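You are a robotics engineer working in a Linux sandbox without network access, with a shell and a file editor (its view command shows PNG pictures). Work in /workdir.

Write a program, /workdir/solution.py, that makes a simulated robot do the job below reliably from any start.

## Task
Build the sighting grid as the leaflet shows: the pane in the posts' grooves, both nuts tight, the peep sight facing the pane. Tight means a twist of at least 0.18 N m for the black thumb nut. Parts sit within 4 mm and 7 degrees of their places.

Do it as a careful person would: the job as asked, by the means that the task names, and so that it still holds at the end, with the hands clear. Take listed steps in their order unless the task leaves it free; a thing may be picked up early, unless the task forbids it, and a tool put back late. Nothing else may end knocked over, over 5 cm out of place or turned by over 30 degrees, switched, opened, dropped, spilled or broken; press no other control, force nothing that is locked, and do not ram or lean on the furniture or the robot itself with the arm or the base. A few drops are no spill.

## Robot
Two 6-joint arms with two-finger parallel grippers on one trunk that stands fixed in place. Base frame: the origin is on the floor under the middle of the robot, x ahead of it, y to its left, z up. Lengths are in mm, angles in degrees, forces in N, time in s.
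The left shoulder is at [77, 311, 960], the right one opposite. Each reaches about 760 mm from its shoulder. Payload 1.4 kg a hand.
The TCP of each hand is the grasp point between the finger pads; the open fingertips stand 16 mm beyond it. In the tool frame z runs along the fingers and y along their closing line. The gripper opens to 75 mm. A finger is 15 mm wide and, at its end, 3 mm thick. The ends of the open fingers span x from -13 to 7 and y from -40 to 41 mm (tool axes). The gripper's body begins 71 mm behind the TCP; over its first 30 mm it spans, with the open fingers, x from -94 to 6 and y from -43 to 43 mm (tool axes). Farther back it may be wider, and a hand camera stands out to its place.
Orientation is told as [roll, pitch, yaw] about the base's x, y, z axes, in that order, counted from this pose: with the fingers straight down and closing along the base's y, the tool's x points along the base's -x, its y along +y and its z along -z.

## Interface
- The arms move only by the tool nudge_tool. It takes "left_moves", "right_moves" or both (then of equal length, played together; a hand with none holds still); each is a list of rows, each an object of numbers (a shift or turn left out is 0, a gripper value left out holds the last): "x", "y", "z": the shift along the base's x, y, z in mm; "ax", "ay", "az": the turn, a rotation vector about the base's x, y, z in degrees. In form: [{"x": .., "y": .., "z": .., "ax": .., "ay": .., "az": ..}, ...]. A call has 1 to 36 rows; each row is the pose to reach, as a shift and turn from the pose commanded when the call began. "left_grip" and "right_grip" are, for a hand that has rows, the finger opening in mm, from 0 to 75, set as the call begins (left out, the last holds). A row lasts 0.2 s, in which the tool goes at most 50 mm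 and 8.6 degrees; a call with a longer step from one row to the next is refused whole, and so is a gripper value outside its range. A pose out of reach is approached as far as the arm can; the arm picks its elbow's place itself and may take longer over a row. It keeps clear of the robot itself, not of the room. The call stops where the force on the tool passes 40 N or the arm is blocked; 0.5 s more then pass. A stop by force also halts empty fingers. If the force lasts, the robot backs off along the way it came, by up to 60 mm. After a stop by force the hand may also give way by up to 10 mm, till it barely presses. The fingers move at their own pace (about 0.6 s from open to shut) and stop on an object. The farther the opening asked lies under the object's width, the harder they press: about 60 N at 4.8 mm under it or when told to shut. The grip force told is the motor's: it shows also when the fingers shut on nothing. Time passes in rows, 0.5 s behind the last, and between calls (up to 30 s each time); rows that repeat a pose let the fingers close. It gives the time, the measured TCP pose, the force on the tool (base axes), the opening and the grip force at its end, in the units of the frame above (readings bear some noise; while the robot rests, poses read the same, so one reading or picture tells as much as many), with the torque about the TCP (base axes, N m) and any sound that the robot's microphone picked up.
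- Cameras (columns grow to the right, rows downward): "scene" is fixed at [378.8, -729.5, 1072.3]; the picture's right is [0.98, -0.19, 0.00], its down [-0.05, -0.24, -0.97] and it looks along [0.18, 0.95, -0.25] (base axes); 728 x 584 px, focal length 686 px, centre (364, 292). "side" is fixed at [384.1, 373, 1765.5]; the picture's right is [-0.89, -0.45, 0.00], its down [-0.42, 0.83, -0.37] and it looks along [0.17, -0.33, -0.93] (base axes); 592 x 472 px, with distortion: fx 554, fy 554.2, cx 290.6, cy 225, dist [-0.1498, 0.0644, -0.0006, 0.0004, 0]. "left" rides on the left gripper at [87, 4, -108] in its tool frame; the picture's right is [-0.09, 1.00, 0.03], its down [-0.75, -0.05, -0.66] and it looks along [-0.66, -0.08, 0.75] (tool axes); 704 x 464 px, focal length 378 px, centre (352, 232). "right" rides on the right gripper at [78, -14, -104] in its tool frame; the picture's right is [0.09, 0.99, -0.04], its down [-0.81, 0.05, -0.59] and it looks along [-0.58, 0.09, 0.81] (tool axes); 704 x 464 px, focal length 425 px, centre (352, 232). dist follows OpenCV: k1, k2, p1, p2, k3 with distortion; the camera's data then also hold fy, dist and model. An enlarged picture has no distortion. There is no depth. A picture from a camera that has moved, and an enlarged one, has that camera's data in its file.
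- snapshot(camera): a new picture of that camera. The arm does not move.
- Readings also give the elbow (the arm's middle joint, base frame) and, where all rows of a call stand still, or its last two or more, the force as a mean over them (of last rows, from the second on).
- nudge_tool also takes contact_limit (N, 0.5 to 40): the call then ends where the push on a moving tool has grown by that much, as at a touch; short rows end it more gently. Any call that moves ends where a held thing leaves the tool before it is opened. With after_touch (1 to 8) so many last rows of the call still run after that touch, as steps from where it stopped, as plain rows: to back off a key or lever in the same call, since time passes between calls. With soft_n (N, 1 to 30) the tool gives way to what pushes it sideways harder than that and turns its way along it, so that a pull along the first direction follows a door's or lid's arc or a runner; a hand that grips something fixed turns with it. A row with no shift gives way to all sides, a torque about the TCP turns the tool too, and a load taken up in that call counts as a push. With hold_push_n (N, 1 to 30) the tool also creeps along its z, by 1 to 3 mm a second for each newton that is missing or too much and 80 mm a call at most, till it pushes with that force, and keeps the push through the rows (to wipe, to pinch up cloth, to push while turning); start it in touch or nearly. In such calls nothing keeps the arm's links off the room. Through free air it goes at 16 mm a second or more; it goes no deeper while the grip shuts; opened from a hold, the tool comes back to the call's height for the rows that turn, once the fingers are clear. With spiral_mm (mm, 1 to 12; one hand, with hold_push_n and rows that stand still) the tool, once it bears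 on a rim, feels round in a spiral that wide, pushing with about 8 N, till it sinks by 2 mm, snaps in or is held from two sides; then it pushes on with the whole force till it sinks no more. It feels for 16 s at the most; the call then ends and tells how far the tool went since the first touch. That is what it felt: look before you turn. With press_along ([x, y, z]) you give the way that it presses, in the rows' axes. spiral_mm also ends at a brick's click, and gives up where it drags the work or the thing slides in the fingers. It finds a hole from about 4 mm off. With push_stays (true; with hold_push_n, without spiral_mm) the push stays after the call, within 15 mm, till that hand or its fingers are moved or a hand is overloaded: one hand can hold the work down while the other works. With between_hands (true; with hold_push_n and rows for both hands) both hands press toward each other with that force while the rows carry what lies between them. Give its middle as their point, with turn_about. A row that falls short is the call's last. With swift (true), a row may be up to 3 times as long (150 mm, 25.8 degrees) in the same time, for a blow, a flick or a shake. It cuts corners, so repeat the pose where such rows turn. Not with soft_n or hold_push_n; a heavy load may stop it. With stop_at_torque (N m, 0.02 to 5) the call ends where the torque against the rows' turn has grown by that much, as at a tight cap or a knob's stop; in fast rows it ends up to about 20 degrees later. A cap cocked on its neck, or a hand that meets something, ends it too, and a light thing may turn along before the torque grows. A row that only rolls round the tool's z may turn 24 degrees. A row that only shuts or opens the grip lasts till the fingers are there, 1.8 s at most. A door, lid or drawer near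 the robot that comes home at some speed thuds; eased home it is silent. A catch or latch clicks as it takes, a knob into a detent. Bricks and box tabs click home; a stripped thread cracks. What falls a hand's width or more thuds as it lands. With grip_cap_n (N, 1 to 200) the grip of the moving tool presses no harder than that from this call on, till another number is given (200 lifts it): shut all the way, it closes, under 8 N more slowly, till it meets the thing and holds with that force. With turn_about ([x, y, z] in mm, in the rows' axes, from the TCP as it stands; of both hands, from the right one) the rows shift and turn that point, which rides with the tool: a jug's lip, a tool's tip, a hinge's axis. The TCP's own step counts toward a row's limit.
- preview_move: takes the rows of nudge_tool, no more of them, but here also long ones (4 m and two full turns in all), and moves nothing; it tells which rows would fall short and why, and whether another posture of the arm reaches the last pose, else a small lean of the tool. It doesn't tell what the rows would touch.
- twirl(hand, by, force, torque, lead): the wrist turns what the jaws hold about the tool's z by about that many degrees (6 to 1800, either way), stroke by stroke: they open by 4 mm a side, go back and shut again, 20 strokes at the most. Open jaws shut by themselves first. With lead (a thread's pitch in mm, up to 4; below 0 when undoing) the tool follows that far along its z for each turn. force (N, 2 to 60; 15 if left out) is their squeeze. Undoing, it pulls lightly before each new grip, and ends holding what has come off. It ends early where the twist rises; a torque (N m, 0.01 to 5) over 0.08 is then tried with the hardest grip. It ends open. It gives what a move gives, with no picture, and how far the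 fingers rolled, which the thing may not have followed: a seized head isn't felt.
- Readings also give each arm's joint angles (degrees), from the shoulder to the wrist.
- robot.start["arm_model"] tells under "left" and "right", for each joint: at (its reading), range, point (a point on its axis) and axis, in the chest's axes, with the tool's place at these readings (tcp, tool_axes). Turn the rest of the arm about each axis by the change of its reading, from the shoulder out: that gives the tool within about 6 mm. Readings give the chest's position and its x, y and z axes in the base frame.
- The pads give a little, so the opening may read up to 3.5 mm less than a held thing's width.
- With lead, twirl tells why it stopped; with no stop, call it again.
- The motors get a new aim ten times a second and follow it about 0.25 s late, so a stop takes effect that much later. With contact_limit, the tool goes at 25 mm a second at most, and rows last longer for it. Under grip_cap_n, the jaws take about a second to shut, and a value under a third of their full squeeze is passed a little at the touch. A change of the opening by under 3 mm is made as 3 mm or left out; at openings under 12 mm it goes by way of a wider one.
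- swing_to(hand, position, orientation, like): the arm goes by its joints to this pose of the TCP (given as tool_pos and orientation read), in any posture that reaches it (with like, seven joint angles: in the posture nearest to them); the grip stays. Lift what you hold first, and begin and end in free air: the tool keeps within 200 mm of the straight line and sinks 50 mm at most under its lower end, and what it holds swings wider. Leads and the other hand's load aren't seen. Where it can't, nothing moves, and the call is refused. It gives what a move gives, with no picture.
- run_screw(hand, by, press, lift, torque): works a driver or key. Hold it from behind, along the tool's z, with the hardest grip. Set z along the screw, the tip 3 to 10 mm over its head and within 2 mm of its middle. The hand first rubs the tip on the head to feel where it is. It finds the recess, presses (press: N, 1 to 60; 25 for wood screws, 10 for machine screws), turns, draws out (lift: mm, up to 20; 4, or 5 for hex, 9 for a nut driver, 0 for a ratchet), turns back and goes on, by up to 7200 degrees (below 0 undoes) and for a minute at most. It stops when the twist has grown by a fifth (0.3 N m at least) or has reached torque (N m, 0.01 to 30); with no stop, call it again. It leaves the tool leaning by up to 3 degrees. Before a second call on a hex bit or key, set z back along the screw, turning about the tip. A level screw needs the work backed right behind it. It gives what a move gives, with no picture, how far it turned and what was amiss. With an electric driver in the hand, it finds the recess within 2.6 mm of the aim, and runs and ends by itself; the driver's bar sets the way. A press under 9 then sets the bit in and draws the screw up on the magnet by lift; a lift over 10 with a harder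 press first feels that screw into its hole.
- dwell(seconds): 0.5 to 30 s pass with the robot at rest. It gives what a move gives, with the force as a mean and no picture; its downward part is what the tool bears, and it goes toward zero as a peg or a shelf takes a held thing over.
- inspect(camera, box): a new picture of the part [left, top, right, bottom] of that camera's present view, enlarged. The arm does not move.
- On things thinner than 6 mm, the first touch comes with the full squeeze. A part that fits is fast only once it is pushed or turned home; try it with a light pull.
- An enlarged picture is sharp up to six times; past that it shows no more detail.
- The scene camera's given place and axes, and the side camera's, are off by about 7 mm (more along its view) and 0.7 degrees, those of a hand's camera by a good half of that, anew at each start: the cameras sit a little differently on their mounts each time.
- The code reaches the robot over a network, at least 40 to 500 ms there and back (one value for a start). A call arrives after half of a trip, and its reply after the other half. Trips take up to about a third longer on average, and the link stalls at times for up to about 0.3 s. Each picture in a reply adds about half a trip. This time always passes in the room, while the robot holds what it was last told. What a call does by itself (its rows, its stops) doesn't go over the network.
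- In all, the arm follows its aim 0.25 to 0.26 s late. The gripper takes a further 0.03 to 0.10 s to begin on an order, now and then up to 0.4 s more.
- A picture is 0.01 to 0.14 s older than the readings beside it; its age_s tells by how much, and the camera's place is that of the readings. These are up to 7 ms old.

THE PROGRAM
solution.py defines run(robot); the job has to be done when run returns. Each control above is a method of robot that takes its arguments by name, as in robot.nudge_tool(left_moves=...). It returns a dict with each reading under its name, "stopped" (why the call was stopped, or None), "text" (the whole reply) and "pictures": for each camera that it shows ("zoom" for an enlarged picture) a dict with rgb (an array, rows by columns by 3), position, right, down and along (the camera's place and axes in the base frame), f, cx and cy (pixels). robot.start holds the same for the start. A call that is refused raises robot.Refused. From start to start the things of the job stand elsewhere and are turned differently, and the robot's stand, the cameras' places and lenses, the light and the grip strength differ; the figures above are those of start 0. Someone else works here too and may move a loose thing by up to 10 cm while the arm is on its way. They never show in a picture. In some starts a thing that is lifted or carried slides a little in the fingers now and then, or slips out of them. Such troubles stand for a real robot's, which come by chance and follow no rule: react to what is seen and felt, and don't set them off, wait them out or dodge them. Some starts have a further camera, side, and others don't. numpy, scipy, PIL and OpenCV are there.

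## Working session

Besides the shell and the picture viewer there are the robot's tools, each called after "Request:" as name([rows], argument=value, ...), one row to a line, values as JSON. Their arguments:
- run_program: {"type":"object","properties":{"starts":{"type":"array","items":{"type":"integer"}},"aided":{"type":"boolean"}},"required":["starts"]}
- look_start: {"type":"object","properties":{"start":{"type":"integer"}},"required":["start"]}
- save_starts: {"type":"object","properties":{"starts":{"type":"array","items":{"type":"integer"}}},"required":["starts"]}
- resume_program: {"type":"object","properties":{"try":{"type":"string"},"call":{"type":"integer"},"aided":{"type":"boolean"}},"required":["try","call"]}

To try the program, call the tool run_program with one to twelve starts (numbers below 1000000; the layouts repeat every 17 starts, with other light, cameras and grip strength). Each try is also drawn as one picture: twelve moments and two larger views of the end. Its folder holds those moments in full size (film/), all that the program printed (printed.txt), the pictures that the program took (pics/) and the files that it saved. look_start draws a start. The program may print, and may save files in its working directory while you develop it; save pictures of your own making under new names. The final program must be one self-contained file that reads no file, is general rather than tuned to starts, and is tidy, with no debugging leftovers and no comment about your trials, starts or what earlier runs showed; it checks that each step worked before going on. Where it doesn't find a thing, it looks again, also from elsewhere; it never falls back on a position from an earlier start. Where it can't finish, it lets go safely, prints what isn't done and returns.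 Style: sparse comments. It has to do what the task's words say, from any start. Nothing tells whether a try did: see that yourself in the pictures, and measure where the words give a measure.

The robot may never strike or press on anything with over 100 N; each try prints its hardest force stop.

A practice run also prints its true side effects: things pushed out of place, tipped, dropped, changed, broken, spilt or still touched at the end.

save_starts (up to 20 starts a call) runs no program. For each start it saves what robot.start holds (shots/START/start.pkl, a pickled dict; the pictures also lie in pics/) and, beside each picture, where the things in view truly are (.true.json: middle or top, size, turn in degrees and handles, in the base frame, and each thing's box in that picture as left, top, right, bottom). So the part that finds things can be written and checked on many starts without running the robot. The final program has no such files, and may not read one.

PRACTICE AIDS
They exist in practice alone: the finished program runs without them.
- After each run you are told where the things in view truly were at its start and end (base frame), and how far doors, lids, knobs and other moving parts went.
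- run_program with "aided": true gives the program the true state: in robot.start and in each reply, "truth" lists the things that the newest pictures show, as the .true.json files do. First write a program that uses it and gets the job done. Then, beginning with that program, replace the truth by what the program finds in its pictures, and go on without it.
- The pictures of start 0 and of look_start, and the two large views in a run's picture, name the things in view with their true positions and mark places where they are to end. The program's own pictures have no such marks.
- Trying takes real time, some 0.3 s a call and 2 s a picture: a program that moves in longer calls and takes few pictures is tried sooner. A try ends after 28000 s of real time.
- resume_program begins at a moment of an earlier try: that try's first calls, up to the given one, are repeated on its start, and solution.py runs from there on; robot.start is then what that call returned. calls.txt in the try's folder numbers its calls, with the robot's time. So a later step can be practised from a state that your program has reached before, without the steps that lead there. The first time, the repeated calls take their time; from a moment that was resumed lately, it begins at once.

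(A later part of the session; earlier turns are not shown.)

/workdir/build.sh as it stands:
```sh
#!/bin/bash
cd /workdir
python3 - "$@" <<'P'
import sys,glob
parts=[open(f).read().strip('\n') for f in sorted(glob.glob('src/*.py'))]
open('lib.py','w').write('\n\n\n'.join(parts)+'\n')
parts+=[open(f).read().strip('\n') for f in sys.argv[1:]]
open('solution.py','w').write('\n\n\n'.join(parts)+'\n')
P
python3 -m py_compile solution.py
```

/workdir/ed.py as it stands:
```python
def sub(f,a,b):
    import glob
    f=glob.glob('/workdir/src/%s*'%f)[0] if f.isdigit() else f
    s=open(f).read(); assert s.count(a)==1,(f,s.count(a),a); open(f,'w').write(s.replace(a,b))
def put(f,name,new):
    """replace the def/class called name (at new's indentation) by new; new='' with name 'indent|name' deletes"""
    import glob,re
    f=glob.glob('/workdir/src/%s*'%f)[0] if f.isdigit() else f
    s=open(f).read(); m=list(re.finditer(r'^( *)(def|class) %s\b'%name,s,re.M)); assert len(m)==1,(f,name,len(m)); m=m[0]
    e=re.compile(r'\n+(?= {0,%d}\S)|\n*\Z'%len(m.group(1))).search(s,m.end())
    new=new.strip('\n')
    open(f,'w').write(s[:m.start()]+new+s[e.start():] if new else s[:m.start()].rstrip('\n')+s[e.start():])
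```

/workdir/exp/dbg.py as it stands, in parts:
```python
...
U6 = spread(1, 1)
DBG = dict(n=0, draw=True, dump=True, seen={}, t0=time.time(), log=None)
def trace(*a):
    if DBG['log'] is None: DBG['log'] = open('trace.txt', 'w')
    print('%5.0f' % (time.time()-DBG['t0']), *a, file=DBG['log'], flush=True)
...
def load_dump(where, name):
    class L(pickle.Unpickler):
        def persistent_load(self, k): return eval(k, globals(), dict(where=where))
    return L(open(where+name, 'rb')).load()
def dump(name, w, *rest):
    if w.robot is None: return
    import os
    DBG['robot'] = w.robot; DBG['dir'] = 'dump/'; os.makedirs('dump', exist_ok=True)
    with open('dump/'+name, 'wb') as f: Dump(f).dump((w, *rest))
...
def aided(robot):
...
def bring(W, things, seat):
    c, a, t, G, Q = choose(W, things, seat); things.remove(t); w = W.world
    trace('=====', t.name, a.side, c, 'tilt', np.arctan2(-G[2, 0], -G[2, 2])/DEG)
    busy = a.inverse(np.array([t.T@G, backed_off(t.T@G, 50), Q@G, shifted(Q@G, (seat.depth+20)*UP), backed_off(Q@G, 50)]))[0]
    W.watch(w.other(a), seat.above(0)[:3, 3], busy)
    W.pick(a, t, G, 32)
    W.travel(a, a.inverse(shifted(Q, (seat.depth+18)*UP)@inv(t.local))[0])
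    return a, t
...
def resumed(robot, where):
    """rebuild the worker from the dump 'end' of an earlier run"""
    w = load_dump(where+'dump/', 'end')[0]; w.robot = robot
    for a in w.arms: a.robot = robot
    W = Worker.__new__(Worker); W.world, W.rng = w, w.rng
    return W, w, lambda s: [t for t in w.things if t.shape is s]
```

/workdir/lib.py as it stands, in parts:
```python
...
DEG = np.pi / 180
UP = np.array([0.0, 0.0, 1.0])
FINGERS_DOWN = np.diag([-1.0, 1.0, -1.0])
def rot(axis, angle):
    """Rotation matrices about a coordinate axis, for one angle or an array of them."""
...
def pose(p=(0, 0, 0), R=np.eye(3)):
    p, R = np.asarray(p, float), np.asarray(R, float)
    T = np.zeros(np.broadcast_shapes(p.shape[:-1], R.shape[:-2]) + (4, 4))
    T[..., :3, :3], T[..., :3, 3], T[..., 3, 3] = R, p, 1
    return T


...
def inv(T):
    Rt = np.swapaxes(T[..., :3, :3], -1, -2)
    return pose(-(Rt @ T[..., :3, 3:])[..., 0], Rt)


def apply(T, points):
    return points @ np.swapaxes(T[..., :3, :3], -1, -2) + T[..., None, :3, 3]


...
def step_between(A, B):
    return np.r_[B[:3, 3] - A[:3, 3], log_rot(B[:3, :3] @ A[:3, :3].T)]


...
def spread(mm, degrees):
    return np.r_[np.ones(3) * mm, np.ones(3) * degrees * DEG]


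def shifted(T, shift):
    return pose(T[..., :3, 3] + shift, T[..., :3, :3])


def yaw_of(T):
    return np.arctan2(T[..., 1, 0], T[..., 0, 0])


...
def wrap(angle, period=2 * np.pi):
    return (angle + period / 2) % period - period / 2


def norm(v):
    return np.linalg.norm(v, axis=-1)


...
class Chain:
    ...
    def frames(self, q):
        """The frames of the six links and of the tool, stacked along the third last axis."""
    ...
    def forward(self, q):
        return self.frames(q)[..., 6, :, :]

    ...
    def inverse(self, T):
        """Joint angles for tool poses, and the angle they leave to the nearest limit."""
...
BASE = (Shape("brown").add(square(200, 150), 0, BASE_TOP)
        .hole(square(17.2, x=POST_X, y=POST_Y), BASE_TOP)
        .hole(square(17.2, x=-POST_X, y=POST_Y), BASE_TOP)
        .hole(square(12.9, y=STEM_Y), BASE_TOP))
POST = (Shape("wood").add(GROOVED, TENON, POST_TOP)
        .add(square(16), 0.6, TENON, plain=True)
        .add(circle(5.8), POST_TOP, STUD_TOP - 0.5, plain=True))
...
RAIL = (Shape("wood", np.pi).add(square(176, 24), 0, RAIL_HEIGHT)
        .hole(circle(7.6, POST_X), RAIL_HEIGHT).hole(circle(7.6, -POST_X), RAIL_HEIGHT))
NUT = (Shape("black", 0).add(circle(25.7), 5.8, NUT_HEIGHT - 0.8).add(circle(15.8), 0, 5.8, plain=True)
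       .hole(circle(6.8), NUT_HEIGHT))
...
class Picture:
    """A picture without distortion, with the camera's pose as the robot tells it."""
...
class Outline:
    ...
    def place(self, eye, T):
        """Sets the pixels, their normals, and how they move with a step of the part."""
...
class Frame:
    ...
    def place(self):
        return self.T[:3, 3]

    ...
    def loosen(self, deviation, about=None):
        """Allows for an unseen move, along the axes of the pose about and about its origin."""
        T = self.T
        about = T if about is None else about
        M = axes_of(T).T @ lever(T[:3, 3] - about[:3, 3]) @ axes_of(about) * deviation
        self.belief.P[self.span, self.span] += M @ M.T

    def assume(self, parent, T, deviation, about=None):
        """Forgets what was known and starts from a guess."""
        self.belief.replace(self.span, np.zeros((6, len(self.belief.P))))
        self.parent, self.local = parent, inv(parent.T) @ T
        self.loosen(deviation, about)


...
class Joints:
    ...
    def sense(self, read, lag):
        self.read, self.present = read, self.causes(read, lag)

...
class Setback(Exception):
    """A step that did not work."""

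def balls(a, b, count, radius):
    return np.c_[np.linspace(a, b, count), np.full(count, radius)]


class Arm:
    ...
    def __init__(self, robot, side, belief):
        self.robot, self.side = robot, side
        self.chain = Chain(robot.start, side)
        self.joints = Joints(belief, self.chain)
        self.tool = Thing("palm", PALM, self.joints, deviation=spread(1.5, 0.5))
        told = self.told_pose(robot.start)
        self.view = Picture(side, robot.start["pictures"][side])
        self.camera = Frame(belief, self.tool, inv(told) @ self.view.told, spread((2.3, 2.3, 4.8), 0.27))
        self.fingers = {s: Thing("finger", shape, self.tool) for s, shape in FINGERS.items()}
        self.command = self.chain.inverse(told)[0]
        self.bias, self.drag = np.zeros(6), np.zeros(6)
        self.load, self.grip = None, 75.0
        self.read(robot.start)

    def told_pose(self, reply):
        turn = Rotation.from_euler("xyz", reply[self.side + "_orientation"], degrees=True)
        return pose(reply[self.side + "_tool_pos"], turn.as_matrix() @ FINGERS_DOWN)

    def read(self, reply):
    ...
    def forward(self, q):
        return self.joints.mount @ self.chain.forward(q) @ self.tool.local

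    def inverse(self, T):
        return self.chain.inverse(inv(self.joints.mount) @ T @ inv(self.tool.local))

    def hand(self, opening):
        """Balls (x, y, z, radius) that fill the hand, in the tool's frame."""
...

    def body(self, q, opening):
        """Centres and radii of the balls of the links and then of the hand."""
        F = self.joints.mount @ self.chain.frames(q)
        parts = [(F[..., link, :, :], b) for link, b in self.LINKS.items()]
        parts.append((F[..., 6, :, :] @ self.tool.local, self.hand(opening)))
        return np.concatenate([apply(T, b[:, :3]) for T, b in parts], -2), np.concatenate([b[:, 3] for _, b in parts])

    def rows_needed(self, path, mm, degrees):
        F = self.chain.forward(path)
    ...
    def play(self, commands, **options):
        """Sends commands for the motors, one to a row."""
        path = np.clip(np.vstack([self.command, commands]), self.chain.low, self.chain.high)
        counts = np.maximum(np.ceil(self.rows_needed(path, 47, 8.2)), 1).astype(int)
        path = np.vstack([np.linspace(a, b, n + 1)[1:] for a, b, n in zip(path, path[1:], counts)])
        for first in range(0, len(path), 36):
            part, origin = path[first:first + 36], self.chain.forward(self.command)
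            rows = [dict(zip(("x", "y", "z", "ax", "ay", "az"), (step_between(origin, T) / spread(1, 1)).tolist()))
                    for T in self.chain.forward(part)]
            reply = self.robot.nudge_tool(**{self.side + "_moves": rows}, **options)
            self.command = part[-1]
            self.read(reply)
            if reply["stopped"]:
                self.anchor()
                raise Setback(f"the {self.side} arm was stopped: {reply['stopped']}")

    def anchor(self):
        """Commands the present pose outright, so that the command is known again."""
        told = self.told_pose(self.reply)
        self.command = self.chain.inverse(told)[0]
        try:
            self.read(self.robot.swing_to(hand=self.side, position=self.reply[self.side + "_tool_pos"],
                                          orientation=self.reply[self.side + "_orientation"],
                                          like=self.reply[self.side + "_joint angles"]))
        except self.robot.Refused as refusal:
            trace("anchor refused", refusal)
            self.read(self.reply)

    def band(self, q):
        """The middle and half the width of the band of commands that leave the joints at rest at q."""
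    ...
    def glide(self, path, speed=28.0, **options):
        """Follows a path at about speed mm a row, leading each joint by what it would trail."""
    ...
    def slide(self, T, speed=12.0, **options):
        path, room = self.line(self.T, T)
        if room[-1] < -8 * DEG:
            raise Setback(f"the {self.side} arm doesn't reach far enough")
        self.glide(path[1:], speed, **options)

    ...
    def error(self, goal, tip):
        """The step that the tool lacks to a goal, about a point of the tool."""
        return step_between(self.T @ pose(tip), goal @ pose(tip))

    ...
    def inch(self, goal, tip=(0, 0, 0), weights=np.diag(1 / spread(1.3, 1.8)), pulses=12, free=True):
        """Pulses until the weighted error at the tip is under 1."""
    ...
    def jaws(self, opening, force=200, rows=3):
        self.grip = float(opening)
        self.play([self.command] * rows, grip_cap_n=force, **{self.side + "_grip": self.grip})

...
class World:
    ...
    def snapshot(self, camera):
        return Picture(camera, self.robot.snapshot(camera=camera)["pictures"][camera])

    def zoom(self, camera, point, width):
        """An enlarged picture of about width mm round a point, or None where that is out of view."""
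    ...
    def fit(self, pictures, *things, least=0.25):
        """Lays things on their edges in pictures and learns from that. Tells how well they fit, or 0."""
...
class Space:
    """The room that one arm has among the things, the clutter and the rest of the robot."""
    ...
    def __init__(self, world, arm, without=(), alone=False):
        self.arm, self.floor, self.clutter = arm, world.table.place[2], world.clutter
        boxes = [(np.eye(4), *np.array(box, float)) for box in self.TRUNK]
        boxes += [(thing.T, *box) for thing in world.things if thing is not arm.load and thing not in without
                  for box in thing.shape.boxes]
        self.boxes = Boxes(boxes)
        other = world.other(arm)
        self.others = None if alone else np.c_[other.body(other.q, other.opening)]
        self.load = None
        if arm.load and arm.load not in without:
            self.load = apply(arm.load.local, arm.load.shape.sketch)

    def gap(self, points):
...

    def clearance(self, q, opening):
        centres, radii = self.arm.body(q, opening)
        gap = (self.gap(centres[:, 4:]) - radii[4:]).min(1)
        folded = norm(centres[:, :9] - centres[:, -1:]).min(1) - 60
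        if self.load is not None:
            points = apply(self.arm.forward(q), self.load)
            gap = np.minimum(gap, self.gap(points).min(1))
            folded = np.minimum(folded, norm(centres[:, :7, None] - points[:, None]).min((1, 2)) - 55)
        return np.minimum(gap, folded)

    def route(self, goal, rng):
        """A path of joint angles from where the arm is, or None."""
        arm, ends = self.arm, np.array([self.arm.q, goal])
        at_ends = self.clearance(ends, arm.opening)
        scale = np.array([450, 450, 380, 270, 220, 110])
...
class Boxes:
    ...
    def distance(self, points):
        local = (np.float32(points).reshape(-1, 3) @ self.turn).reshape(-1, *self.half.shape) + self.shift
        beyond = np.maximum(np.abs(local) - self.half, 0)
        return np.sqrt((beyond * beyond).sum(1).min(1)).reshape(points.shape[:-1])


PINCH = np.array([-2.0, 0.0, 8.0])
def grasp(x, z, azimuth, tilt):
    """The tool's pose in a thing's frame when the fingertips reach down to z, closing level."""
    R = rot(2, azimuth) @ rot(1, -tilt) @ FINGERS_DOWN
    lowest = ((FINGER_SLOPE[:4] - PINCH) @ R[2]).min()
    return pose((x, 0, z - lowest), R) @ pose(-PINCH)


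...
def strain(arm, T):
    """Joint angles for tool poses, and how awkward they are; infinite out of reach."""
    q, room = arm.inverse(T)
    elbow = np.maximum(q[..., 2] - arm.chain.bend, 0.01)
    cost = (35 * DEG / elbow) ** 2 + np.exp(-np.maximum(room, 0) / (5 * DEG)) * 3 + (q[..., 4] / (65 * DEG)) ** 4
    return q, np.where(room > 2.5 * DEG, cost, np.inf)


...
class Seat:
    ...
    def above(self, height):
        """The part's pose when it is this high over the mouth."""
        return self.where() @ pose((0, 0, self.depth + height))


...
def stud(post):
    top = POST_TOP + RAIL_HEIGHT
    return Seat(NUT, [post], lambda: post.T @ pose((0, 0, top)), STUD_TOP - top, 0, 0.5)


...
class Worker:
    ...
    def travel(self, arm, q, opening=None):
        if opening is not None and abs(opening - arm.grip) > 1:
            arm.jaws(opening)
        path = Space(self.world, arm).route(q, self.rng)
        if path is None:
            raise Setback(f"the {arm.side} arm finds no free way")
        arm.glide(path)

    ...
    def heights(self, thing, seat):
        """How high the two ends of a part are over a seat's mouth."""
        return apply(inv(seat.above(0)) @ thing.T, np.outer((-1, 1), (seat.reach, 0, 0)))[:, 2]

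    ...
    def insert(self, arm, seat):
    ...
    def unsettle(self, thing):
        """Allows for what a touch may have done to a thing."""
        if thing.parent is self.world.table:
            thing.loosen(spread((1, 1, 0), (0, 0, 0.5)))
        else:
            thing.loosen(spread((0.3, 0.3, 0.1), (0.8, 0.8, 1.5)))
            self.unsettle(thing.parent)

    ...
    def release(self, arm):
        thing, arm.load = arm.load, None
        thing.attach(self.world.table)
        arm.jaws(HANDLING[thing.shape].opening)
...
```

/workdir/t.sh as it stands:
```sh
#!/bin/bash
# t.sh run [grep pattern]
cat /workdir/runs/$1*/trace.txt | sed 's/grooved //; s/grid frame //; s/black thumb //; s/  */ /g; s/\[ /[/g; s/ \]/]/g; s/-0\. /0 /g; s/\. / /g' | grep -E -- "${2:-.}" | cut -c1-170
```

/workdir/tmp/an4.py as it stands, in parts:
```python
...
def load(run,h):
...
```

```bash
cd /workdir && ./t.sh 025 | grep -v " fit"
```

```text
 261 ===== nut right 0.7070574629447801 tilt 35.0
 275 at grasp [-7.1 -1.22 2.04 0.2 -1.22 1.17]
 276 opening 25.3 22.0
 279 in hand [-5.08 0.03 0.24 -0.12 -2.29 0.13] 25.3
 286 aim 7.061244012211276 [-1.08 -3.24 1.13 0.3 0.03 0.01] doubt [0.14 0.26 0.13 0.3 0.32 0.61]
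 305 aim 4.227708770115285 [1.17 -0.85 7.1 1.14 -0.94 0.] doubt [0.11 0.22 0.12 0.23 0.26 0.6]
 322 aim 2.5589059485167454 [0.13 -0.33 4.4 1.09 -0.21 0.01] doubt [0.1 0.21 0.11 0.21 0.23 0.59]
 337 aim 1.4551181947065468 [-0.39 -0.58 -2.02 0.84 0.68 0.01] doubt [0.09 0.21 0.11 0.19 0.2 0.58]
 348 lower [3.64 3.64] [-0.97 -1.07 -3.64 0.2 0.68 0.]
 350 lower [-5.36 -5.36] [-0.86 -1.05 5.36 0.46 -0.16 -0.]
 353 pushed -6 [-8.17 -8.17] right_elbow: [210.0, -239.9, 1182.9] right joints allow a turn about the tool's z of: [180.0, -60.0] chest position: [-0.1, -0.1, 959.8] ches
 355 seen [-8.24 -8.24] [0.21 0.96 -8.24 -0.4 0.23 91.36]
 358 pushed -12 [-8.07 -8.07] lbow: [210.0, -239.9, 1182.9] right joints allow a turn about the tool's z of: [180.0, -60.0] chest position: [-0.2, -0.1, 959.8] chest axes
 360 seen [-8.12 -8.12] [0.56 2.16 -8.12 0.02 -0.3 91.33]
 360 [[-180 -165 -150 -135 -120 -105 -90 -75 -60 -45 -30 -15 0 15 30 45 60 75 90 105 120 135 150 165.
 180.]
 [-30.72 -24.98 -0.86 15.85 30.62 42.95 52.18 58.01 60.41 59.4 54.95 47.02 35.76 21.7 5.57 -13.9 -28.84 -33.63 -36.93 -47.73 -58.89 -54.04 -42.63 -34.93
 -30.72]]
 366 turned [-8.23 -8.23] [2.5 4.22 -8.23 -0.45 -0.81 31.37] [-0.04, -0.01, -0.02] [-0.15 -0.46 0.55 0.05 -0.7 -0.14] None
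 376 seen 0 [-8.12 -8.12] [-0.16 0.02 -8.12 2.99 -0.32 151.3] -97.2643117605899
 404 turned [23.65 23.65] [33.25 76.5 23.16 18.92 -15.3 38.12] [-0.15, -0.25, -0.01] [0.97 -0.6 0.44 4.89 -3.83 1.09] None
 418 seen 1 [-8.12 -8.12] [-0.16 0.02 -8.12 2.99 -0.32 151.3] -97.2643117605899
 433 turned [17.51 17.51] [3.53 92.02 17.64 23.5 -9.15 38.63] [0.05, -0.01, -0.02] [-0.09 -0.99 0.02 0.75 -0.18 -0.56] None
 440 seen 2 [-8.12 -8.12] [-0.16 0.02 -8.12 2.99 -0.32 151.3] -97.2643117605899
 451 turned [5.1 5.1] [4.26 103.17 5.24 26.03 -10.68 38.13] [0.02, -0.01, -0.06] [-0.03 -0.83 -0.25 0.81 -0.16 -0.53] None
 461 seen 3 [-8.12 -8.12] [-0.16 0.02 -8.12 2.99 -0.32 151.3] -97.2643117605899
 473 turned [21.91 21.91] [3.12 84.52 22.03 21.75 -9.04 38.63] [0.03, -0.04, -0.01] [-0.09 -0.86 -0.02 0.73 -0.18 -0.55] None
 480 seen 4 [-8.12 -8.12] [-0.16 0.02 -8.12 2.99 -0.32 151.3] -97.2643117605899
 493 turned [6.35 6.35] [5.14 105.9 6.47 26.56 -10.65 38.25] [0.0, -0.03, -0.04] [-0.01 -1.03 0.2 0.62 -0.1 -0.52] None
 500 seen 5 [-8.12 -8.12] [-0.16 0.02 -8.12 2.99 -0.32 151.3] -97.2643117605899
 511 turned [12.87 12.87] [1.62 98.57 13.05 24.9 -10.06 38.31] [0.03, -0.05, -0.04] [-0.1 -0.77 -0.25 0.83 -0.24 -0.56] None
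 520 seen 6 [-8.12 -8.12] [-0.16 0.02 -8.12 2.99 -0.32 151.3] -97.2643117605899
 531 turned [15.98 15.98] [4.94 84.46 16.07 21.62 -8.99 38.72] [0.01, -0.01, -0.03] [-0.15 -1.06 0.26 0.63 -0.27 -0.54] None
 539 seen 7 [-8.12 -8.12] [-0.16 0.02 -8.12 2.99 -0.32 151.3] -97.2643117605899
 550 turned [19.32 19.32] [5.42 92.84 19.41 23.78 -9.85 38.38] [0.02, 0.03, -0.04] [0.01 -1 0.18 0.67 -0.04 -0.55] None
 558 seen 8 [-8.12 -8.12] [-0.16 0.02 -8.12 2.99 -0.32 151.3] -97.2643117605899
 573 turned [12.52 12.52] [4.11 104.35 12.66 26.12 -10.8 38.17] [-0.01, 0.0, -0.05] [-0.04 -0.95 0.19 0.63 -0.17 -0.53] None
 580 seen 9 [-8.12 -8.12] [-0.34 -1.09 -8.04 6.29 20.35 149.82] -96.89718830436868
 591 turned [13.7 13.7] [-4.16 80.85 3.04 30.31 -3.07 40.34] [0.02, -0.04, -0.02] [-0.01 -0.96 0.04 0.54 0.01 -0.48] None
 600 seen 10 [-8.12 -8.12] [-0.34 -1.09 -8.04 6.29 20.35 149.82] -96.89718830436868
 614 turned [16.71 16.71] [-6.28 94.46 4.32 33.18 -3.92 40.34] [0.03, -0.04, 0.02] [-0.02 -1 0.1 0.66 0.09 -0.54] None
 623 seen 11 [-8.12 -8.12] [-0.41 -0.86 -8.07 7.57 16 150.29] -97.31095371785652
```

View /workdir/runs/025_start1/film.png

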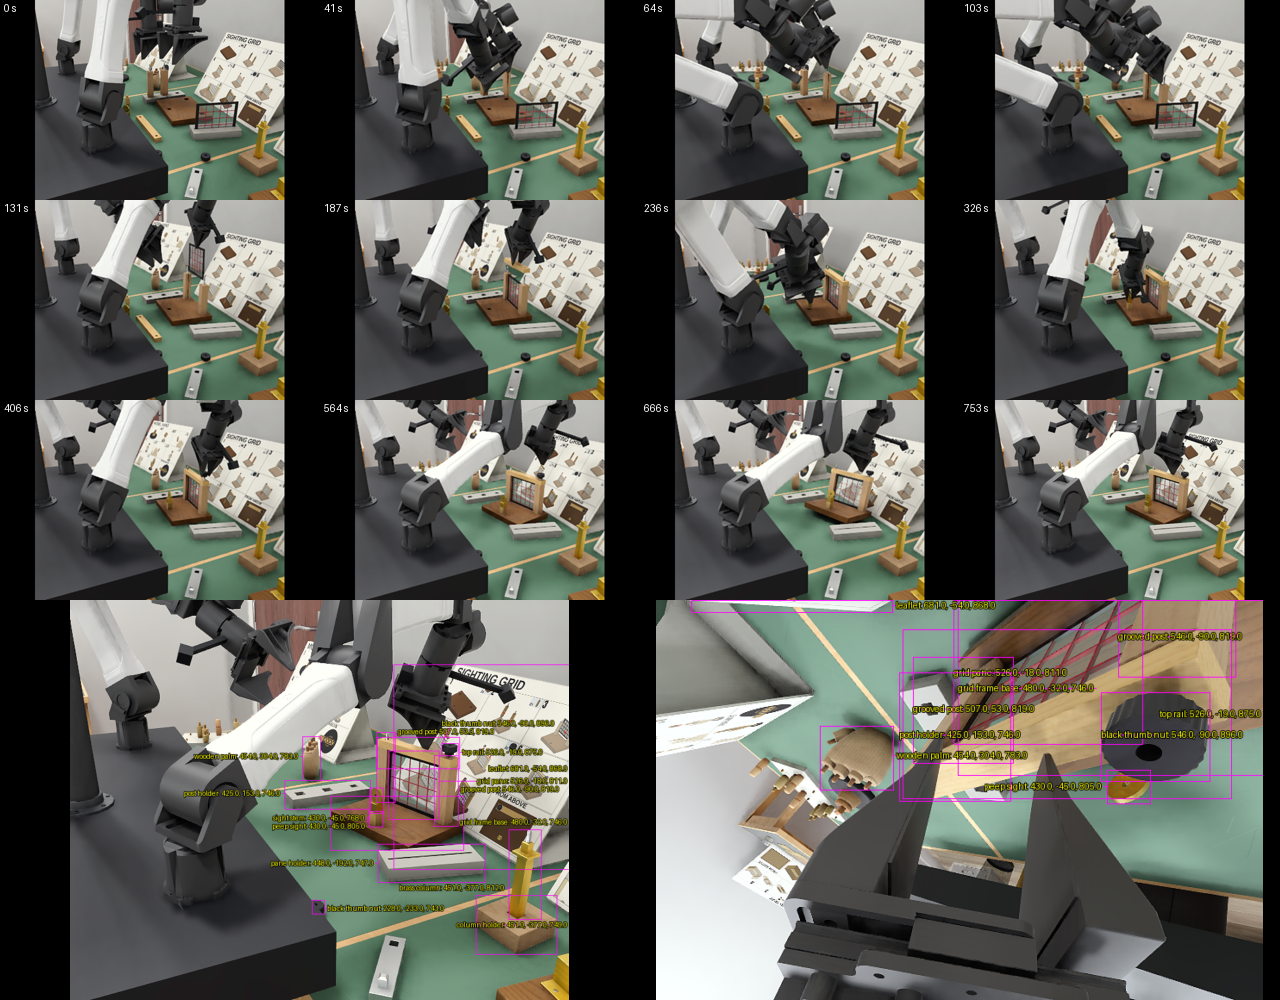

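```bash
cd /workdir && cat >> tl.py <<'E'
def stream(f):
    out=[]
    for g in sorted(glob.glob(f)):
        h=open(g,'rb')
        try:
            while True: out.append(pickle.load(h))
        except EOFError: pass
    return out
E
python3 - <<'E'
from lib import *; from tl import *
np.set_printoptions(precision=2,suppress=True,linewidth=200)
G=stream('runs/024*/glides.pkl')
for k,(s,q0,p,q,sp,dr,wt) in enumerate(G):
    if k%3==0 or k>len(G)-22: print(s[0],int(sp),'mv',((p[-1]-q0)/DEG).round(1),'over',((q-p[-1])*np.sign(p[-1]-(p[-2] if len(p)>1 else q0))/DEG),'drag',(dr/DEG).round(1),wt[1:3].round(1))
print(len(G))
E
```

```text
l 28 mv [ 66.4 -11.   -2.   11.8   0.4  30.5] over [-0.16 -0.08  0.17  0.21 -0.12 -0.16] drag [0. 0. 0. 0. 0. 0.] [6.1 5.2]
l 28 mv [-45.5  10.5  14.9 -22.7  34.9  95.4] over [ 0.05  0.13 -0.01  0.33 -0.23 -0.11] drag [0. 0. 0. 0. 0. 0.] [7.4 5. ]
l 8 mv [ 0.  -2.8 -4.1  6.8 -0.   0. ] over [-0.02  0.11 -0.06  0.11 -0.02 -0.02] drag [0. 0. 0. 0. 0. 0.] [7.7 4.9]
l 3 mv [ 0.2 -0.1  1.8 -2.2  0.4  0.2] over [-0.11 -0.    0.03  0.05 -0.25  0.09] drag [ 0.  -0.   0.   0.1  0.1  0.1] [10.5  5.7]
r 28 mv [-35.8 -58.5  14.9  38.4 -26.5  52.7] over [-0.27  0.32  0.18 -0.22 -0.28  0.38] drag [0. 0. 0. 0. 0. 0.] [-1.2  6.2]
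l 12 mv [-1.7  2.2  1.4 -4.6 -0.4 -2. ] over [-0.31  0.17  0.1   0.41 -0.11 -0.06] drag [ 0.  -0.   0.   0.1  0.1  0.1] [8.5 5. ]
l 6 mv [ 0.6  0.6  1.8 -2.5  0.7  0.2] over [-0.06 -0.07  0.54  0.06  0.28 -0.2 ] drag [ 0.  -0.   0.   0.1  0.   0.1] [11.8  5.9]
l 8 mv [ 0.1  0.8  1.2 -2.1  0.2  0.2] over [-0.13 -0.25 -0.15 -0.16 -0.18  0.24] drag [ 0.  -0.   0.   0.1  0.1  0.1] [11.9  5.9]
r 28 mv [ 20.3  65.6 -27.1 -23.4  55.3 -52. ] over [-0.1  -0.24 -0.17  0.15 -0.32  0.22] drag [0. 0. 0. 0. 0. 0.] [6.3 5.5]
r 8 mv [-0.1 -4.1 -3.5  7.6 -0.  -0.1] over [-0.18 -0.18 -0.3   0.18  0.01 -0.03] drag [ 0.  0.  0.  0.  0. -0.] [7.  5.4]
r 3 mv [-0.1 -1.3  2.8 -2.6 -0.3  0. ] over [-0.18 -0.54 -0.37 -0.28 -0.33 -0.01] drag [ 0.   0.   0.  -0.   0.2 -0. ] [11.   5.9]
r 8 mv [ 0.   0.4  0.9 -1.1 -0.  -0.2] over [-0.08 -0.42 -0.92 -1.07 -0.02 -0.18] drag [ 0.   0.   0.  -0.   0.2 -0. ] [11.   5.7]
r 28 mv [  6.5 -26.7  69.6 -42.3  -1.3  -1. ] over [-0.06 -0.02 -0.03  0.04  0.29  0.23] drag [ 0.   0.   0.  -0.   0.2 -0. ] [4.9 3.9]
r 8 mv [-0.1 -8.7 -1.3 10.  -0.  -0.1] over [ 0.06 -0.23  0.06  0.55  0.02  0.1 ] drag [ 0.   0.   0.   0.   0.3 -0. ] [5.4 3.6]
r 3 mv [-0.  -0.8  2.  -2.4  0.4 -0.1] over [ 0.02 -0.33 -0.07 -0.11  0.26  0.03] drag [ 0.   0.   0.   0.   0.3 -0. ] [11.   5.8]
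r 28 mv [ -6.8 -62.4  77.4 -26.4  -2.3  81.4] over [-0.15 -0.51  0.13  0.49 -0.26  0.38] drag [ 0.   0.   0.   0.   0.3 -0. ] [1.6 5.7]
l 12 mv [-1.7  4.5  1.  -6.1 -0.2 -1.7] over [ 0.15 -0.01  0.11  0.35  0.21  0.42] drag [ 0.  -0.   0.   0.1  0.1  0.1] [5.6 3.4]
l 6 mv [ 0.1  1.3  1.6 -3.4  0.2  1.3] over [ 0.03 -0.02  0.04  0.22  0.1  -0.06] drag [ 0.  -0.   0.   0.1  0.1  0.1] [9.6 4.9]
l 12 mv [-1.5 -8.5  1.   8.  -0.6 -1.4] over [-0.    0.12 -0.2   0.67 -0.12 -0.08] drag [ 0.  -0.   0.   0.   0.1  0.1] [9.  5.1]
l 28 mv [ 16.7 -44.5   1.1  47.7  26.2  42.2] over [-0.12 -0.01 -0.24  0.48  0.14 -0.1 ] drag [ 0.  -0.   0.   0.   0.1  0.1] [3.2 5.7]
r 28 mv [ 34.5  56.6 -40.1   5.7   0.9 -98.2] over [-0.07 -0.21 -0.26 -0.18  0.44  0.11] drag [ 0.   0.   0.   0.   0.3 -0. ] [8.4 4.5]
r 12 mv [ 1.9  5.1  0.  -6.  -0.3  2.1] over [-0.12  0.13 -0.09 -0.08 -0.3  -0.15] drag [ 0.   0.   0.   0.   0.3 -0. ] [8.7 4.2]
r 12 mv [ 1.4  3.3 -0.1 -4.3  0.   1.6] over [ 0.03  0.03 -0.16  0.6  -0.05  0.36] drag [ 0.   0.   0.   0.   0.3 -0. ] [9. 4.]
r 8 mv [-0.1 -5.  -1.3  6.3 -0.  -0.1] over [ 0.04 -1.13  0.58  0.32 -0.07  0.03] drag [0.1 0.  0.  0.3 0.6 0.1] [8.8 4.4]
r 28 mv [-18.2  -4.3  -5.7  -1.7   9.4  24.7] over [-0.32  1.27  0.56  0.13  1.06  0.37] drag [0.1 0.  0.  0.3 0.6 0.1] [9.2 5.1]
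r 6 mv [-0.2  0.2  1.8 -3.  -0.8 -0.2] over [-0.12  0.96 -0.74  0.42 -0.15 -0.03] drag [0.1 0.  0.  0.3 0.6 0.1] [9.3 5.1]
r 12 mv [ 0.  -0.3  0.   0.9  0.1 -0.2] over [-0.   -0.28 -0.   -0.64  0.25 -0.2 ] drag [0.1 0.  0.  0.3 0.6 0.1] [9.3 5. ]
r 12 mv [ 0.  -0.6  1.2 -1.7 -0.2 -0.3] over [ 0.   -0.49 -0.62  0.4  -0.01 -0.25] drag [0.1 0.3 0.  0.3 0.4 0.1] [9.3 5.1]
r 12 mv [ 0.  -0.7  1.2 -0.4  0.2 -0.1] over [-0.   -0.48 -0.59  0.42 -0.06 -0.07] drag [0.1 0.3 0.  0.3 0.4 0.1] [9.2 5. ]
r 12 mv [ 0.  -0.6  0.9  0.   0.   0. ] over [-0.   -0.64 -0.89 -0.   -0.   -0.  ] drag [0.1 0.3 0.  0.3 0.4 0.1] [9.2 5. ]
r 12 mv [ 0.  -0.6  0.9  0.   0.   0. ] over [ 0.   -0.61 -0.86 -0.    0.    0.  ] drag [0.1 0.3 0.  0.3 0.4 0.1] [9.2 5. ]
r 12 mv [ 0.  -0.6  0.9  0.   0.1  0. ] over [ 0.   -0.38 -0.54 -0.   -0.01  0.  ] drag [0.1 0.3 0.  0.3 0.4 0.1] [9.2 5. ]
r 12 mv [ 0.  -0.2  0.   0.9  0.  -0.1] over [-0.   -0.18 -0.   -0.66 -0.   -0.11] drag [0.1 0.3 0.  0.3 0.4 0.1] [9.2 5. ]
r 12 mv [-0.4  0.1  0.   0.  -1.1  0.2] over [-0.07  0.17 -0.   -0.   -0.21  0.24] drag [0.1 0.3 0.  0.4 0.4 0.1] [9.2 5. ]
r 3 mv [-0.2 -1.1  2.4 -2.9 -0.3  0.3] over [-0.24 -0.45 -0.77 -0.27 -0.26  0.55] drag [0.1 0.4 0.  0.3 0.5 0.1] [9.2 4.9]
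r 8 mv [-0.3  0.3  1.2 -1.7 -0.5  0.3] over [ 0.13 -0.16 -1.11 -1.48  0.14  0.43] drag [0.1 0.4 0.  0.3 0.5 0.1] [9.2 4.9]
r 8 mv [ 0.1  0.2  1.1 -1.5  0.1 -0.4] over [-0.16 -0.18 -1.02 -1.34 -0.17 -0.39] drag [0.1 0.4 0.  0.3 0.5 0.1] [9.2 4.9]
r 8 mv [ 0.2  0.2  1.  -1.3  0.2 -0.4] over [-0.11 -0.18 -1.03 -1.34 -0.08 -0.4 ] drag [0.1 0.4 0.  0.3 0.5 0.1] [9.2 4.9]
r 12 mv [-2.2 -8.2  0.2  8.9 -1.  -2.2] over [-0.48 -0.66  0.25 -0.07 -0.07 -0.21] drag [0.1 0.4 0.  0.3 0.5 0.1] [8.6 5.2]
75
```

```bash
cd /workdir && cat > off.py <<'E'
exec(open('/workdir/lib.py').read()); exec(open('/workdir/exp/dbg.py').read())
from tl import *
import sys
DBG['log']=sys.stdout; DBG['dump']=False
def ld(run,n):
    return load_dump(glob.glob('/workdir/runs/%s*'%run)[0]+'/dump/','fit%03d'%n if isinstance(n,int) else n)
E
python3 - <<'E'
from off import *
last=None
for n in list(range(58,130)):
    try: w=ld('024',n)[0]
    except Exception as e: break
    a=w.arms[1]
    if a.reply['clock']!=last: print(n,a.reply['clock'],(a.command-a.joints.read)/DEG,'bias',(a.bias/DEG).round(1),a.reply['right_ft_force'],[l for l in a.reply['text'].split('\n') if not l.startswith(('left','right_','chest','clock','right joints'))])
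    last=a.reply['clock']
print(a.reply['text'])
E
```

```text
58 113.7 [ 0.28  0.03 -0.27  0.04  0.27  0.19] bias [0. 0. 0. 0. 0. 0.] [0.6, -1.9, -0.4] []
61 118.1 [ 0.21  0.03 -0.23 -0.01  0.21  0.18] bias [0. 0. 0. 0. 0. 0.] [-0.7, -1.7, -0.5] []
62 125.0 [ 0.08 -0.38 -0.4  -0.28  0.01 -0.03] bias [ 0.  0.  0. -0.  0. -0.] [-0.9, -0.2, -1.6] []
63 131.0 [ 0.08 -0.53  0.   -0.15 -0.45  0.  ] bias [ 0.  0.  0. -0.  0. -0.] [-1.9, -1.0, -0.5] []
66 144.8 [ 0.22 -0.32 -0.13 -0.08  0.03  0.09] bias [ 0.   0.   0.  -0.2 -0.2  0. ] [2.2, 0.9, -0.3] []
69 149.7 [ 0.08 -0.85  0.24 -0.35 -0.27  0.01] bias [ 0.  -0.   0.  -0.  -0.1  0. ] [6.5, 3.0, 1.6] []
72 162.1 [ 0.05 -0.31  0.05 -0.37 -0.3  -0.01] bias [ 0. -0.  0. -0. -0.  0.] [1.3, 0.4, -0.9] []
76 171.5 [ 0.25 -0.12 -0.1  -0.12 -0.24 -0.2 ] bias [ 0. -0.  0. -0. -0.  0.] [-1.6, 0.5, -0.4] []
79 175.7 [ 0.06 -0.14 -0.06  0.18 -0.29 -0.13] bias [ 0. -0.  0. -0. -0.  0.] [-1.1, -1.3, -0.7] []
80 182.0 [ 0.25 -0.37 -0.02 -0.62  0.02  0.09] bias [ 0.  0.  0.  0. -0.  0.] [1.8, 1.8, -1.3] []
81 187.0 [ 0.31 -0.56  0.04 -0.57 -0.47 -0.05] bias [ 0.  0.  0.  0. -0.  0.] [-0.7, -1.3, -0.7] []
84 193.8 [ 0.19 -0.35 -0.19 -0.05 -0.02 -0.09] bias [ 0.  -0.   0.   0.1 -0.1 -0. ] [5.0, 1.7, 1.7] []
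87 197.4 [ 0.21 -0.65 -0.04 -0.19 -0.22  0.03] bias [ 0. -0.  0.  0. -0. -0.] [4.2, 0.3, 0.0] []
90 204.3 [ 0.21 -0.2  -0.19 -0.26 -0.02  0.08] bias [ 0. -0.  0.  0. -0. -0.] [-1.3, -0.5, -0.9] []
93 211.4 [ 0.1  -0.51 -0.24  0.36 -0.22 -0.34] bias [ 0. -0.  0.  0. -0. -0.] [-1.6, 0.3, -1.2] []
110 260.7 [ 0.25 -0.07 -0.34  0.12 -0.37  0.1 ] bias [ 0. -0.  0.  0. -0. -0.] [0.8, -0.4, -0.5] []
113 265.1 [ 0.18 -0.3  -0.24  0.52  0.05 -0.31] bias [ 0. -0.  0.  0. -0. -0.] [-1.6, -2.2, 2.0] ["right hand out of reach, approached as far as the arm can: row 7 (row 7: the arm would meet the robot's body; short by 4.0 mm and 0.0 degrees)"]
114 274.5 [ 0.23 -1.32  0.46 -0.37 -0.06  0.03] bias [ 0.1 -0.   0.   0.2  0.2 -0.1] [0.6, 0.9, -0.1] []
115 278.2 [ 0.02 -1.47  0.43 -0.22 -0.96 -0.33] bias [ 0.  -0.   0.   0.1  0.1 -0. ] [0.7, -0.6, -0.4] []
117 293.1 [ 0.25 -0.34 -0.11 -0.37 -0.03 -0.03] bias [ 0.  -0.5  0.   0.2 -0.1 -0.1] [-1.5, -2.5, 1.0] []
119 309.2 [ 0.21 -0.29 -0.12 -0.03  0.01  0.01] bias [ 0.  -0.2  0.   0.4 -0.  -0.2] [-3.3, -3.7, 0.8] []
121 318.3 [ 0.23 -0.28 -0.1   0.03  0.02  0.21] bias [ 0.  -0.1  0.   0.1 -0.1 -0.2] [-4.0, -3.5, 0.5] []
123 322.0 [ 0.06 -0.68  0.64 -0.35 -0.21 -0.49] bias [ 0.  -0.1  0.   0.  -0.  -0. ] [0.7, 0.5, 2.0] []
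125 332.7 [-0.06 -0.87  0.14 -0.02 -0.05 -0.19] bias [ 0. -0.  0.  0. -0. -0.] [0.0, -0.7, 0.2] []
clock: 332.7
left_tool_pos: [238.4, 168.7, 1019.3]
left_orientation: [-8.2, -18.7, -35.5]
left_ft_force: [-0.8, -1.5, -0.7]
left_ft_torque: [0.06, 0.01, 0.03]
left_opening: 75.0
left_gripper_force: 0.0
left_joint angles: [29.9, -17.4, 0.0, 110.3, 69.3, 80.0, -5.4]
left_elbow: [9.0, 329.0, 1212.1]
right_tool_pos: [373.6, -9.5, 852.8]
right_orientation: [1.3, -37.5, 77.4]
right_ft_force: [0.0, -0.7, 0.2]
right_ft_torque: [-0.03, 0.05, 0.02]
right_opening: 41.6
right_gripper_force: 0.0
right_joint angles: [36.6, 22.9, 0.0, 111.1, 16.6, 65.6, -34.7]
right_elbow: [159.0, -227.1, 1202.8]
right joints allow a turn about the tool's z of: [160.0, -80.0]
chest position: [-0.1, -0.1, 959.8]
chest axes: [[1.0, 0.0, 0.0], [0.0, 1.0, 0.0], [0.0, 0.0, 1.0]]
```

```bash
cd /workdir && cat > exp/e14.py <<'E'
def run(robot):
    W, w, g = aided(robot); rng = W.rng; out = []
    for a in w.arms:
        n = 60000; s = -a.chain.sense[0]
        p = rng.uniform((130, -300, 745), (330, 550, 900), (n, 3))*[1, s, 1]
        T = pose(p, rot(2, rng.uniform(0, 7, n))@rot(1, -rng.uniform(-45, 60, n)*DEG)@FINGERS_DOWN)
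        q, room = a.chain.inverse(T); q, T = q[room > .05][:5000], T[room > .05][:5000]
        F = a.chain.frames(q); parts = [(F[:, k], b) for k, b in a.LINKS.items()][1:]+[(F[:, 6], a.hand(75))]
        C = np.concatenate([apply(t, b[:, :3]) for t, b in parts], 1); R = np.concatenate([b[:, 3] for _, b in parts])
        d = Boxes([(np.eye(4), *np.array(b, float)) for b in Space.TRUNK]).distance(C)-R
        keep = np.flatnonzero((d.min(1) > -10) & (d.min(1) < 45))[:200]; O = a.chain.forward(a.command)
        for i in keep:
            rows = [dict(zip(("x", "y", "z", "ax", "ay", "az"), (step_between(O, X)/U6).tolist())) for X in (shifted(T[i], (70, 0, 50)), T[i])]
            try: r = robot.preview_move(**{a.side+'_moves': rows})
            except robot.Refused as e: r = dict(text='REFUSED '+str(e))
            out.append((a.side, q[i], T[i], d[i], C[i], r))
    pickle.dump(out, open('data.pkl', 'wb'))
E
./build.sh exp/dbg.py exp/e14.py
```

```text
(no output)
```

Request:
run_program(starts=[1], aided=true)

```text
start 1: the program ran to its end; ended at 39 s after 406 calls; force stops 0; side effects: none; picture: runs/026_start1/film.png
truly, at the start (base frame, mm): grid frame base middle [432.0, 0.0, 746.0], turned -97.0 degrees; grooved post middle [365.0, 156.0, 818.0], turned 165.0 degrees; grooved post middle [427.0, 152.0, 818.0], turned 9.0 degrees; grid pane middle [448.0, -192.0, 793.0], turned -16.0 degrees; top rail middle [263.0, -72.0, 743.0], turned -90.0 degrees; sight stem middle [257.0, 134.0, 762.0], turned 79.0 degrees; peep sight middle [230.0, 59.0, 757.0], turned -57.0 degrees; black thumb nut middle [342.0, -300.0, 743.0], turned 54.0 degrees; black thumb nut middle [228.0, -233.0, 743.0], turned -17.0 degrees; post holder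 middle [427.0, 152.0, 746.0], turned -93.0 degrees; pane holder middle [448.0, -190.0, 747.0], turned -106.0 degrees; wooden palm middle [454.0, 304.0, 783.0], turned -126.0 degrees; thick thumb middle [280.0, 362.0, 763.0], turned -73.0 degrees; brass column middle [451.0, -377.0, 812.0], turned -85.0 degrees; prism arm middle [257.0, -380.0, 750.0], turned -130.0 degrees; column holder middle [451.0, -377.0, 749.0], turned -85.0 degrees
truly, at the end (base frame, mm): grid frame base middle [432.0, 0.0, 746.0], turned -97.0 degrees; grooved post middle [365.0, 156.0, 818.0], turned 165.0 degrees; grooved post middle [427.0, 152.0, 818.0], turned 9.0 degrees; grid pane middle [448.0, -192.0, 793.0], turned -16.0 degrees; top rail middle [263.0, -72.0, 743.0], turned -90.0 degrees; sight stem middle [257.0, 134.0, 762.0], turned 79.0 degrees; peep sight middle [230.0, 59.0, 757.0], turned -57.0 degrees; black thumb nut middle [342.0, -300.0, 743.0], turned 54.0 degrees; black thumb nut middle [228.0, -233.0, 743.0], turned -17.0 degrees; thick thumb middle [280.0, 362.0, 763.0], turned -73.0 degrees; prism arm middle [257.0, -380.0, 750.0], turned -130.0 degrees; wrist stand middle [328.0, 510.0, 766.0], turned -78.0 degrees; brass column middle [451.0, -377.0, 812.0], turned -85.0 degrees; column holder middle [451.0, -377.0, 749.0], turned -85.0 degrees; lucida board middle [406.0, -591.0, 763.0], turned -96.0 degrees; long fingertip middle [387.0, 643.0, 772.0], turned -111.0 degrees
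```

```bash
cd /workdir && python3 - <<'E'
from off import *
import re,collections
D=pickle.load(open('runs/026_start1/data.pkl','rb'))
print(D[0][5].keys())
for k,v in collections.Counter(re.sub(r'-?[\d.]+','#',d[5]['text']) for d in D).most_common(6): print(v,k[:400])
bad=np.array(['row 2:' in d[5]['text'] for d in D]); m=np.array([d[3].min() for d in D]); am=np.array([d[3].argmin() for d in D])
for j in np.unique(am): print(j,'bad',np.sort(m[bad&(am==j)])[-4:].round(0),'ok',np.sort(m[~bad&(am==j)])[:4].round(0))
print(len(D[0][3]))
E
```

```text
dict_keys(['stopped', 'text', 'every row is in reach', 'truth', 'pictures'])
274 every row is in reach
26 right hand would fall short: row # (row #: the arm would meet the robot's body; short by # mm and # degrees; no clear posture reaches the last pose from here)
21 left hand would fall short: row # (row #: the arm would meet the robot's body; short by # mm and # degrees; no clear posture reaches the last pose from here)
19 left hand would fall short: row # (row #: the arm would meet the robot's body; short by # mm and # degrees; no clear posture reaches the last pose from here; it does with the tool turned by [#, #, #] degrees about the base axes)
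15 right hand would fall short: row # (row #: the arm would meet the robot's body; short by # mm and # degrees; no clear posture reaches the last pose from here; it does with the tool turned by [#, #, #] degrees about the base axes)
8 left hand would fall short: row #, # (row #: joint # at its end (# is at the shoulder); short by # mm and # degrees; another posture of the arm reaches the last pose)
5 bad [] ok [16.]
6 bad [] ok [12.]
10 bad [] ok [-6.  2.]
11 bad [-2.] ok [-2. -1. -1. -1.]
13 bad [] ok [-1. -0.  1. 20.]
14 bad [-2. -2. -2. -2.] ok [-2. -2. -2. -2.]
15 bad [] ok [20. 22.]
16 bad [] ok [1.]
17 bad [] ok [28.]
18 bad [-2.] ok [-2. 40.]
19 bad [] ok [7.]
21 bad [] ok [ 7. 22.]
22 bad [-2.] ok []
23 bad [] ok [14. 24.]
26 bad [-6. -6. -4. -3.] ok [-6. -6. -4.  4.]
27 bad [-6.] ok [ 0. 36.]
28 bad [] ok [ 6. 11. 20. 23.]
29 bad [] ok [ 1.  9. 34.]
30 bad [-7. -6.] ok [19.]
33 bad [] ok [10. 29.]
34 bad [] ok [-2. -1.  2.  8.]
36 bad [] ok [-2.  5.]
37 bad [-2. -2. -2. -2.] ok [-2. -2. -2. -2.]
38 bad [] ok [-2. -1.]
39 bad [] ok [5.]
40 bad [] ok [4.]
41 bad [] ok [ 9. 37.]
42 bad [] ok [-2. -1.]
43 bad [] ok [44.]
44 bad [] ok [-2. 12. 40.]
48 bad [] ok [11.]
49 bad [-6. -6. -6. -6.] ok [-6. -6.  8. 30.]
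50 bad [-5.] ok [-5. -2.  1. 14.]
51 bad [] ok [22. 33.]
52 bad [] ok [-6.  3.  9. 17.]
53 bad [] ok [6. 6.]
54 bad [] ok [9.]
55 bad [] ok [32.]
56 bad [] ok [21. 36.]
57 bad [-8.] ok [-8. -7. -0.  4.]
61 bad [] ok [-10.  -9.  -6.   1.]
62 bad [] ok [-5.  5. 30.]
66 bad [] ok [ 6. 19.]
67 bad [] ok [15. 17. 28.]
71 bad [-8.] ok [11. 22. 39. 43.]
72 bad [-9. -9. -9. -9.] ok [-10.  -9.  -7.  -6.]
73 bad [] ok [8.]
75 bad [] ok [0. 8.]
76 bad [-10.  -7.  -6.] ok [ 1.  3.  4. 13.]
81 bad [] ok [25.]
83 bad [] ok [-9.]
84 bad [-9.] ok []
85 bad [-9.] ok []
88 bad [1. 1. 1. 2.] ok [-9. -8. -7. -5.]
89
```

```bash
cd /workdir && python3 - <<'E'
from ed import *
sub('50','''            if reply["stopped"]:
                self.anchor()
                raise Setback(f"the {self.side} arm was stopped: {reply['stopped']}")
''','''            if reply["stopped"] or "out of reach" in reply["text"] or self.adrift:
                trace("ANCHOR", reply["stopped"], [line for line in reply["text"].split("\\n") if "reach" in line])
                self.anchor()
            if reply["stopped"]:
                raise Stopped(f"the {self.side} arm was {reply['stopped']}")
''')
put('50','anchor','''
    def anchor(self):
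        """Commands the present pose outright, so that the command is known again."""
        reply = self.reply
        self.command, self.adrift = self.chain.inverse(self.told_pose(reply))[0], False
        try:
            reply = self.robot.swing_to(hand=self.side, position=reply[self.side + "_tool_pos"],
                                        orientation=reply[self.side + "_orientation"],
                                        like=reply[self.side + "_joint angles"])
        except self.robot.Refused:
            self.adrift = True
        self.read(reply)
''')
sub('50','''def balls(''','''class Stopped(Setback):
    """A move that the robot ended early."""


def balls(''')
sub('50','self.load, self.grip = None, 75.0','self.load, self.grip, self.adrift = None, 75.0, False')
put('50','body','''
    def body(self, q, opening):
        """Centres and radii of the balls of the links and then of the hand."""
        F = self.joints.mount @ self.chain.frames(q)
        parts = [(F[..., link, :, :], b) for link, b in self.LINKS.items()]
        parts.append((F[..., 6, :, :] @ self.tool.local, self.hand(opening)))
        return np.concatenate([apply(T, b[:, :3]) for T, b in parts], -2), np.concatenate([b[:, 3] for _, b in parts])
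''')
put('70','clearance','''
    def clearance(self, q, opening):
        arm = self.arm
        centres, radii = arm.body(q, opening)
        gaps = [(self.gap(centres[:, 4:]) - radii[4:]).min(1), norm(centres[:, :9] - centres[:, -1:]).min(1) - 60]
        # The robot keeps off its trunk by its own readings, which differ from the true angles.
        hand = arm.hand(opening)
        as_read = apply(arm.chain.forward(q + arm.joints.read - arm.q), hand[:, :3])
        gaps.append((self.trunk.distance(as_read) - hand[:, 3]).min(1) - 6)
        if self.load is not None:
            points = apply(arm.forward(q), self.load)
            gaps += [self.gap(points).min(1), norm(centres[:, :7, None] - points[:, None]).min((1, 2)) - 55]
        return np.min(gaps, 0)
''')
sub('70','''        boxes += [(thing.T''','''        self.trunk = Boxes(boxes)
        boxes += [(thing.T''')
E
cat > exp/e13.py <<'E'
def run(robot):
    W, w, g = resumed(robot, '/workdir/runs/024_start1/'); B = g(BASE)[0]
    for a in w.arms: a.anchor(); a.drag *= 0
    post = min(g(POST), key=lambda p: p.place[1]); seat = stud(post)
    a, t = bring(W, g(NUT), seat)
    W.insert(a, seat); h = W.heights(t, seat)[0]; W.release(a)
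    t.assume(post, seat.above(h), spread((.5, .5, 1), (1, 1, 0)))
    A = np.arange(-180, 360, 5)*DEG; best = None
    for tilt in np.arange(0, 56, 5):
        T = t.T@np.array([grasp(0, 5, x, tilt*DEG) for x in A]); q, c = strain(a, T); ok = c < 2.2
        lab, n = ndimage.label(ok); run_ = max((np.flatnonzero(lab == k+1) for k in range(n)), key=len, default=[])
        trace(tilt, len(run_)*5)
        if best is None and len(run_) > 26: best = tilt, A[run_[len(run_)//2]]
    tilt, mid = best
    def arc(x0, x1, dz=0): return a.inverse(shifted(t.T, dz*UP)@np.array([grasp(0, 5, mid+x*DEG, tilt*DEG) for x in np.linspace(x0, x1, 25)]))[0]
    W.travel(a, arc(60, 60, 30)[0]); a.slide(a.forward(arc(60, 60)[0]))
    for k in range(24):
        a.inch(a.forward(arc(60, 60)[0]), PINCH, pulses=3); a.jaws(0, 15, 1); o = a.opening
        try: a.glide(arc(60, -60, -.5), stop_at_torque=.3)
        except Stopped as e: trace(e)
        trace('turned', o, a.opening, a.error(a.forward(arc(-60, -60)[0]), PINCH)/U6, a.reply[a.side+'_ft_torque'], [l for l in a.reply['text'].split('\n') if not l.startswith(('left', 'right_', 'chest', 'clock', 'right joints'))])
        a.jaws(40, rows=1)
        now = (wrap(yaw_of(inv(t.T)@a.T@inv(grasp(0, 5, mid, tilt*DEG))))/DEG)
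        a.glide(arc(now, 60))
        t.loosen(spread((.1, .1, .6), (.2, .2, 0))); W.unsettle(post)
        r = robot.snapshot(camera=a.side); p = Picture(a.side, r['pictures'][a.side]); w.fit([p, w.zoom('scene', t.place, 120)], t, post, g(RAIL)[0])
        trace('seen', k, W.heights(t, seat)[0].round(2), [(x['name'][-4:], x['centre'], x['yaw']) for x in r['truth'] if x['name'] in ('black thumb nut', 'top rail')])
    trace([x for x in r['truth'] if 'nut' in x['name']])
    dump('end', w)
E
./build.sh exp/dbg.py exp/e13.py
```

```text
(no output)
```

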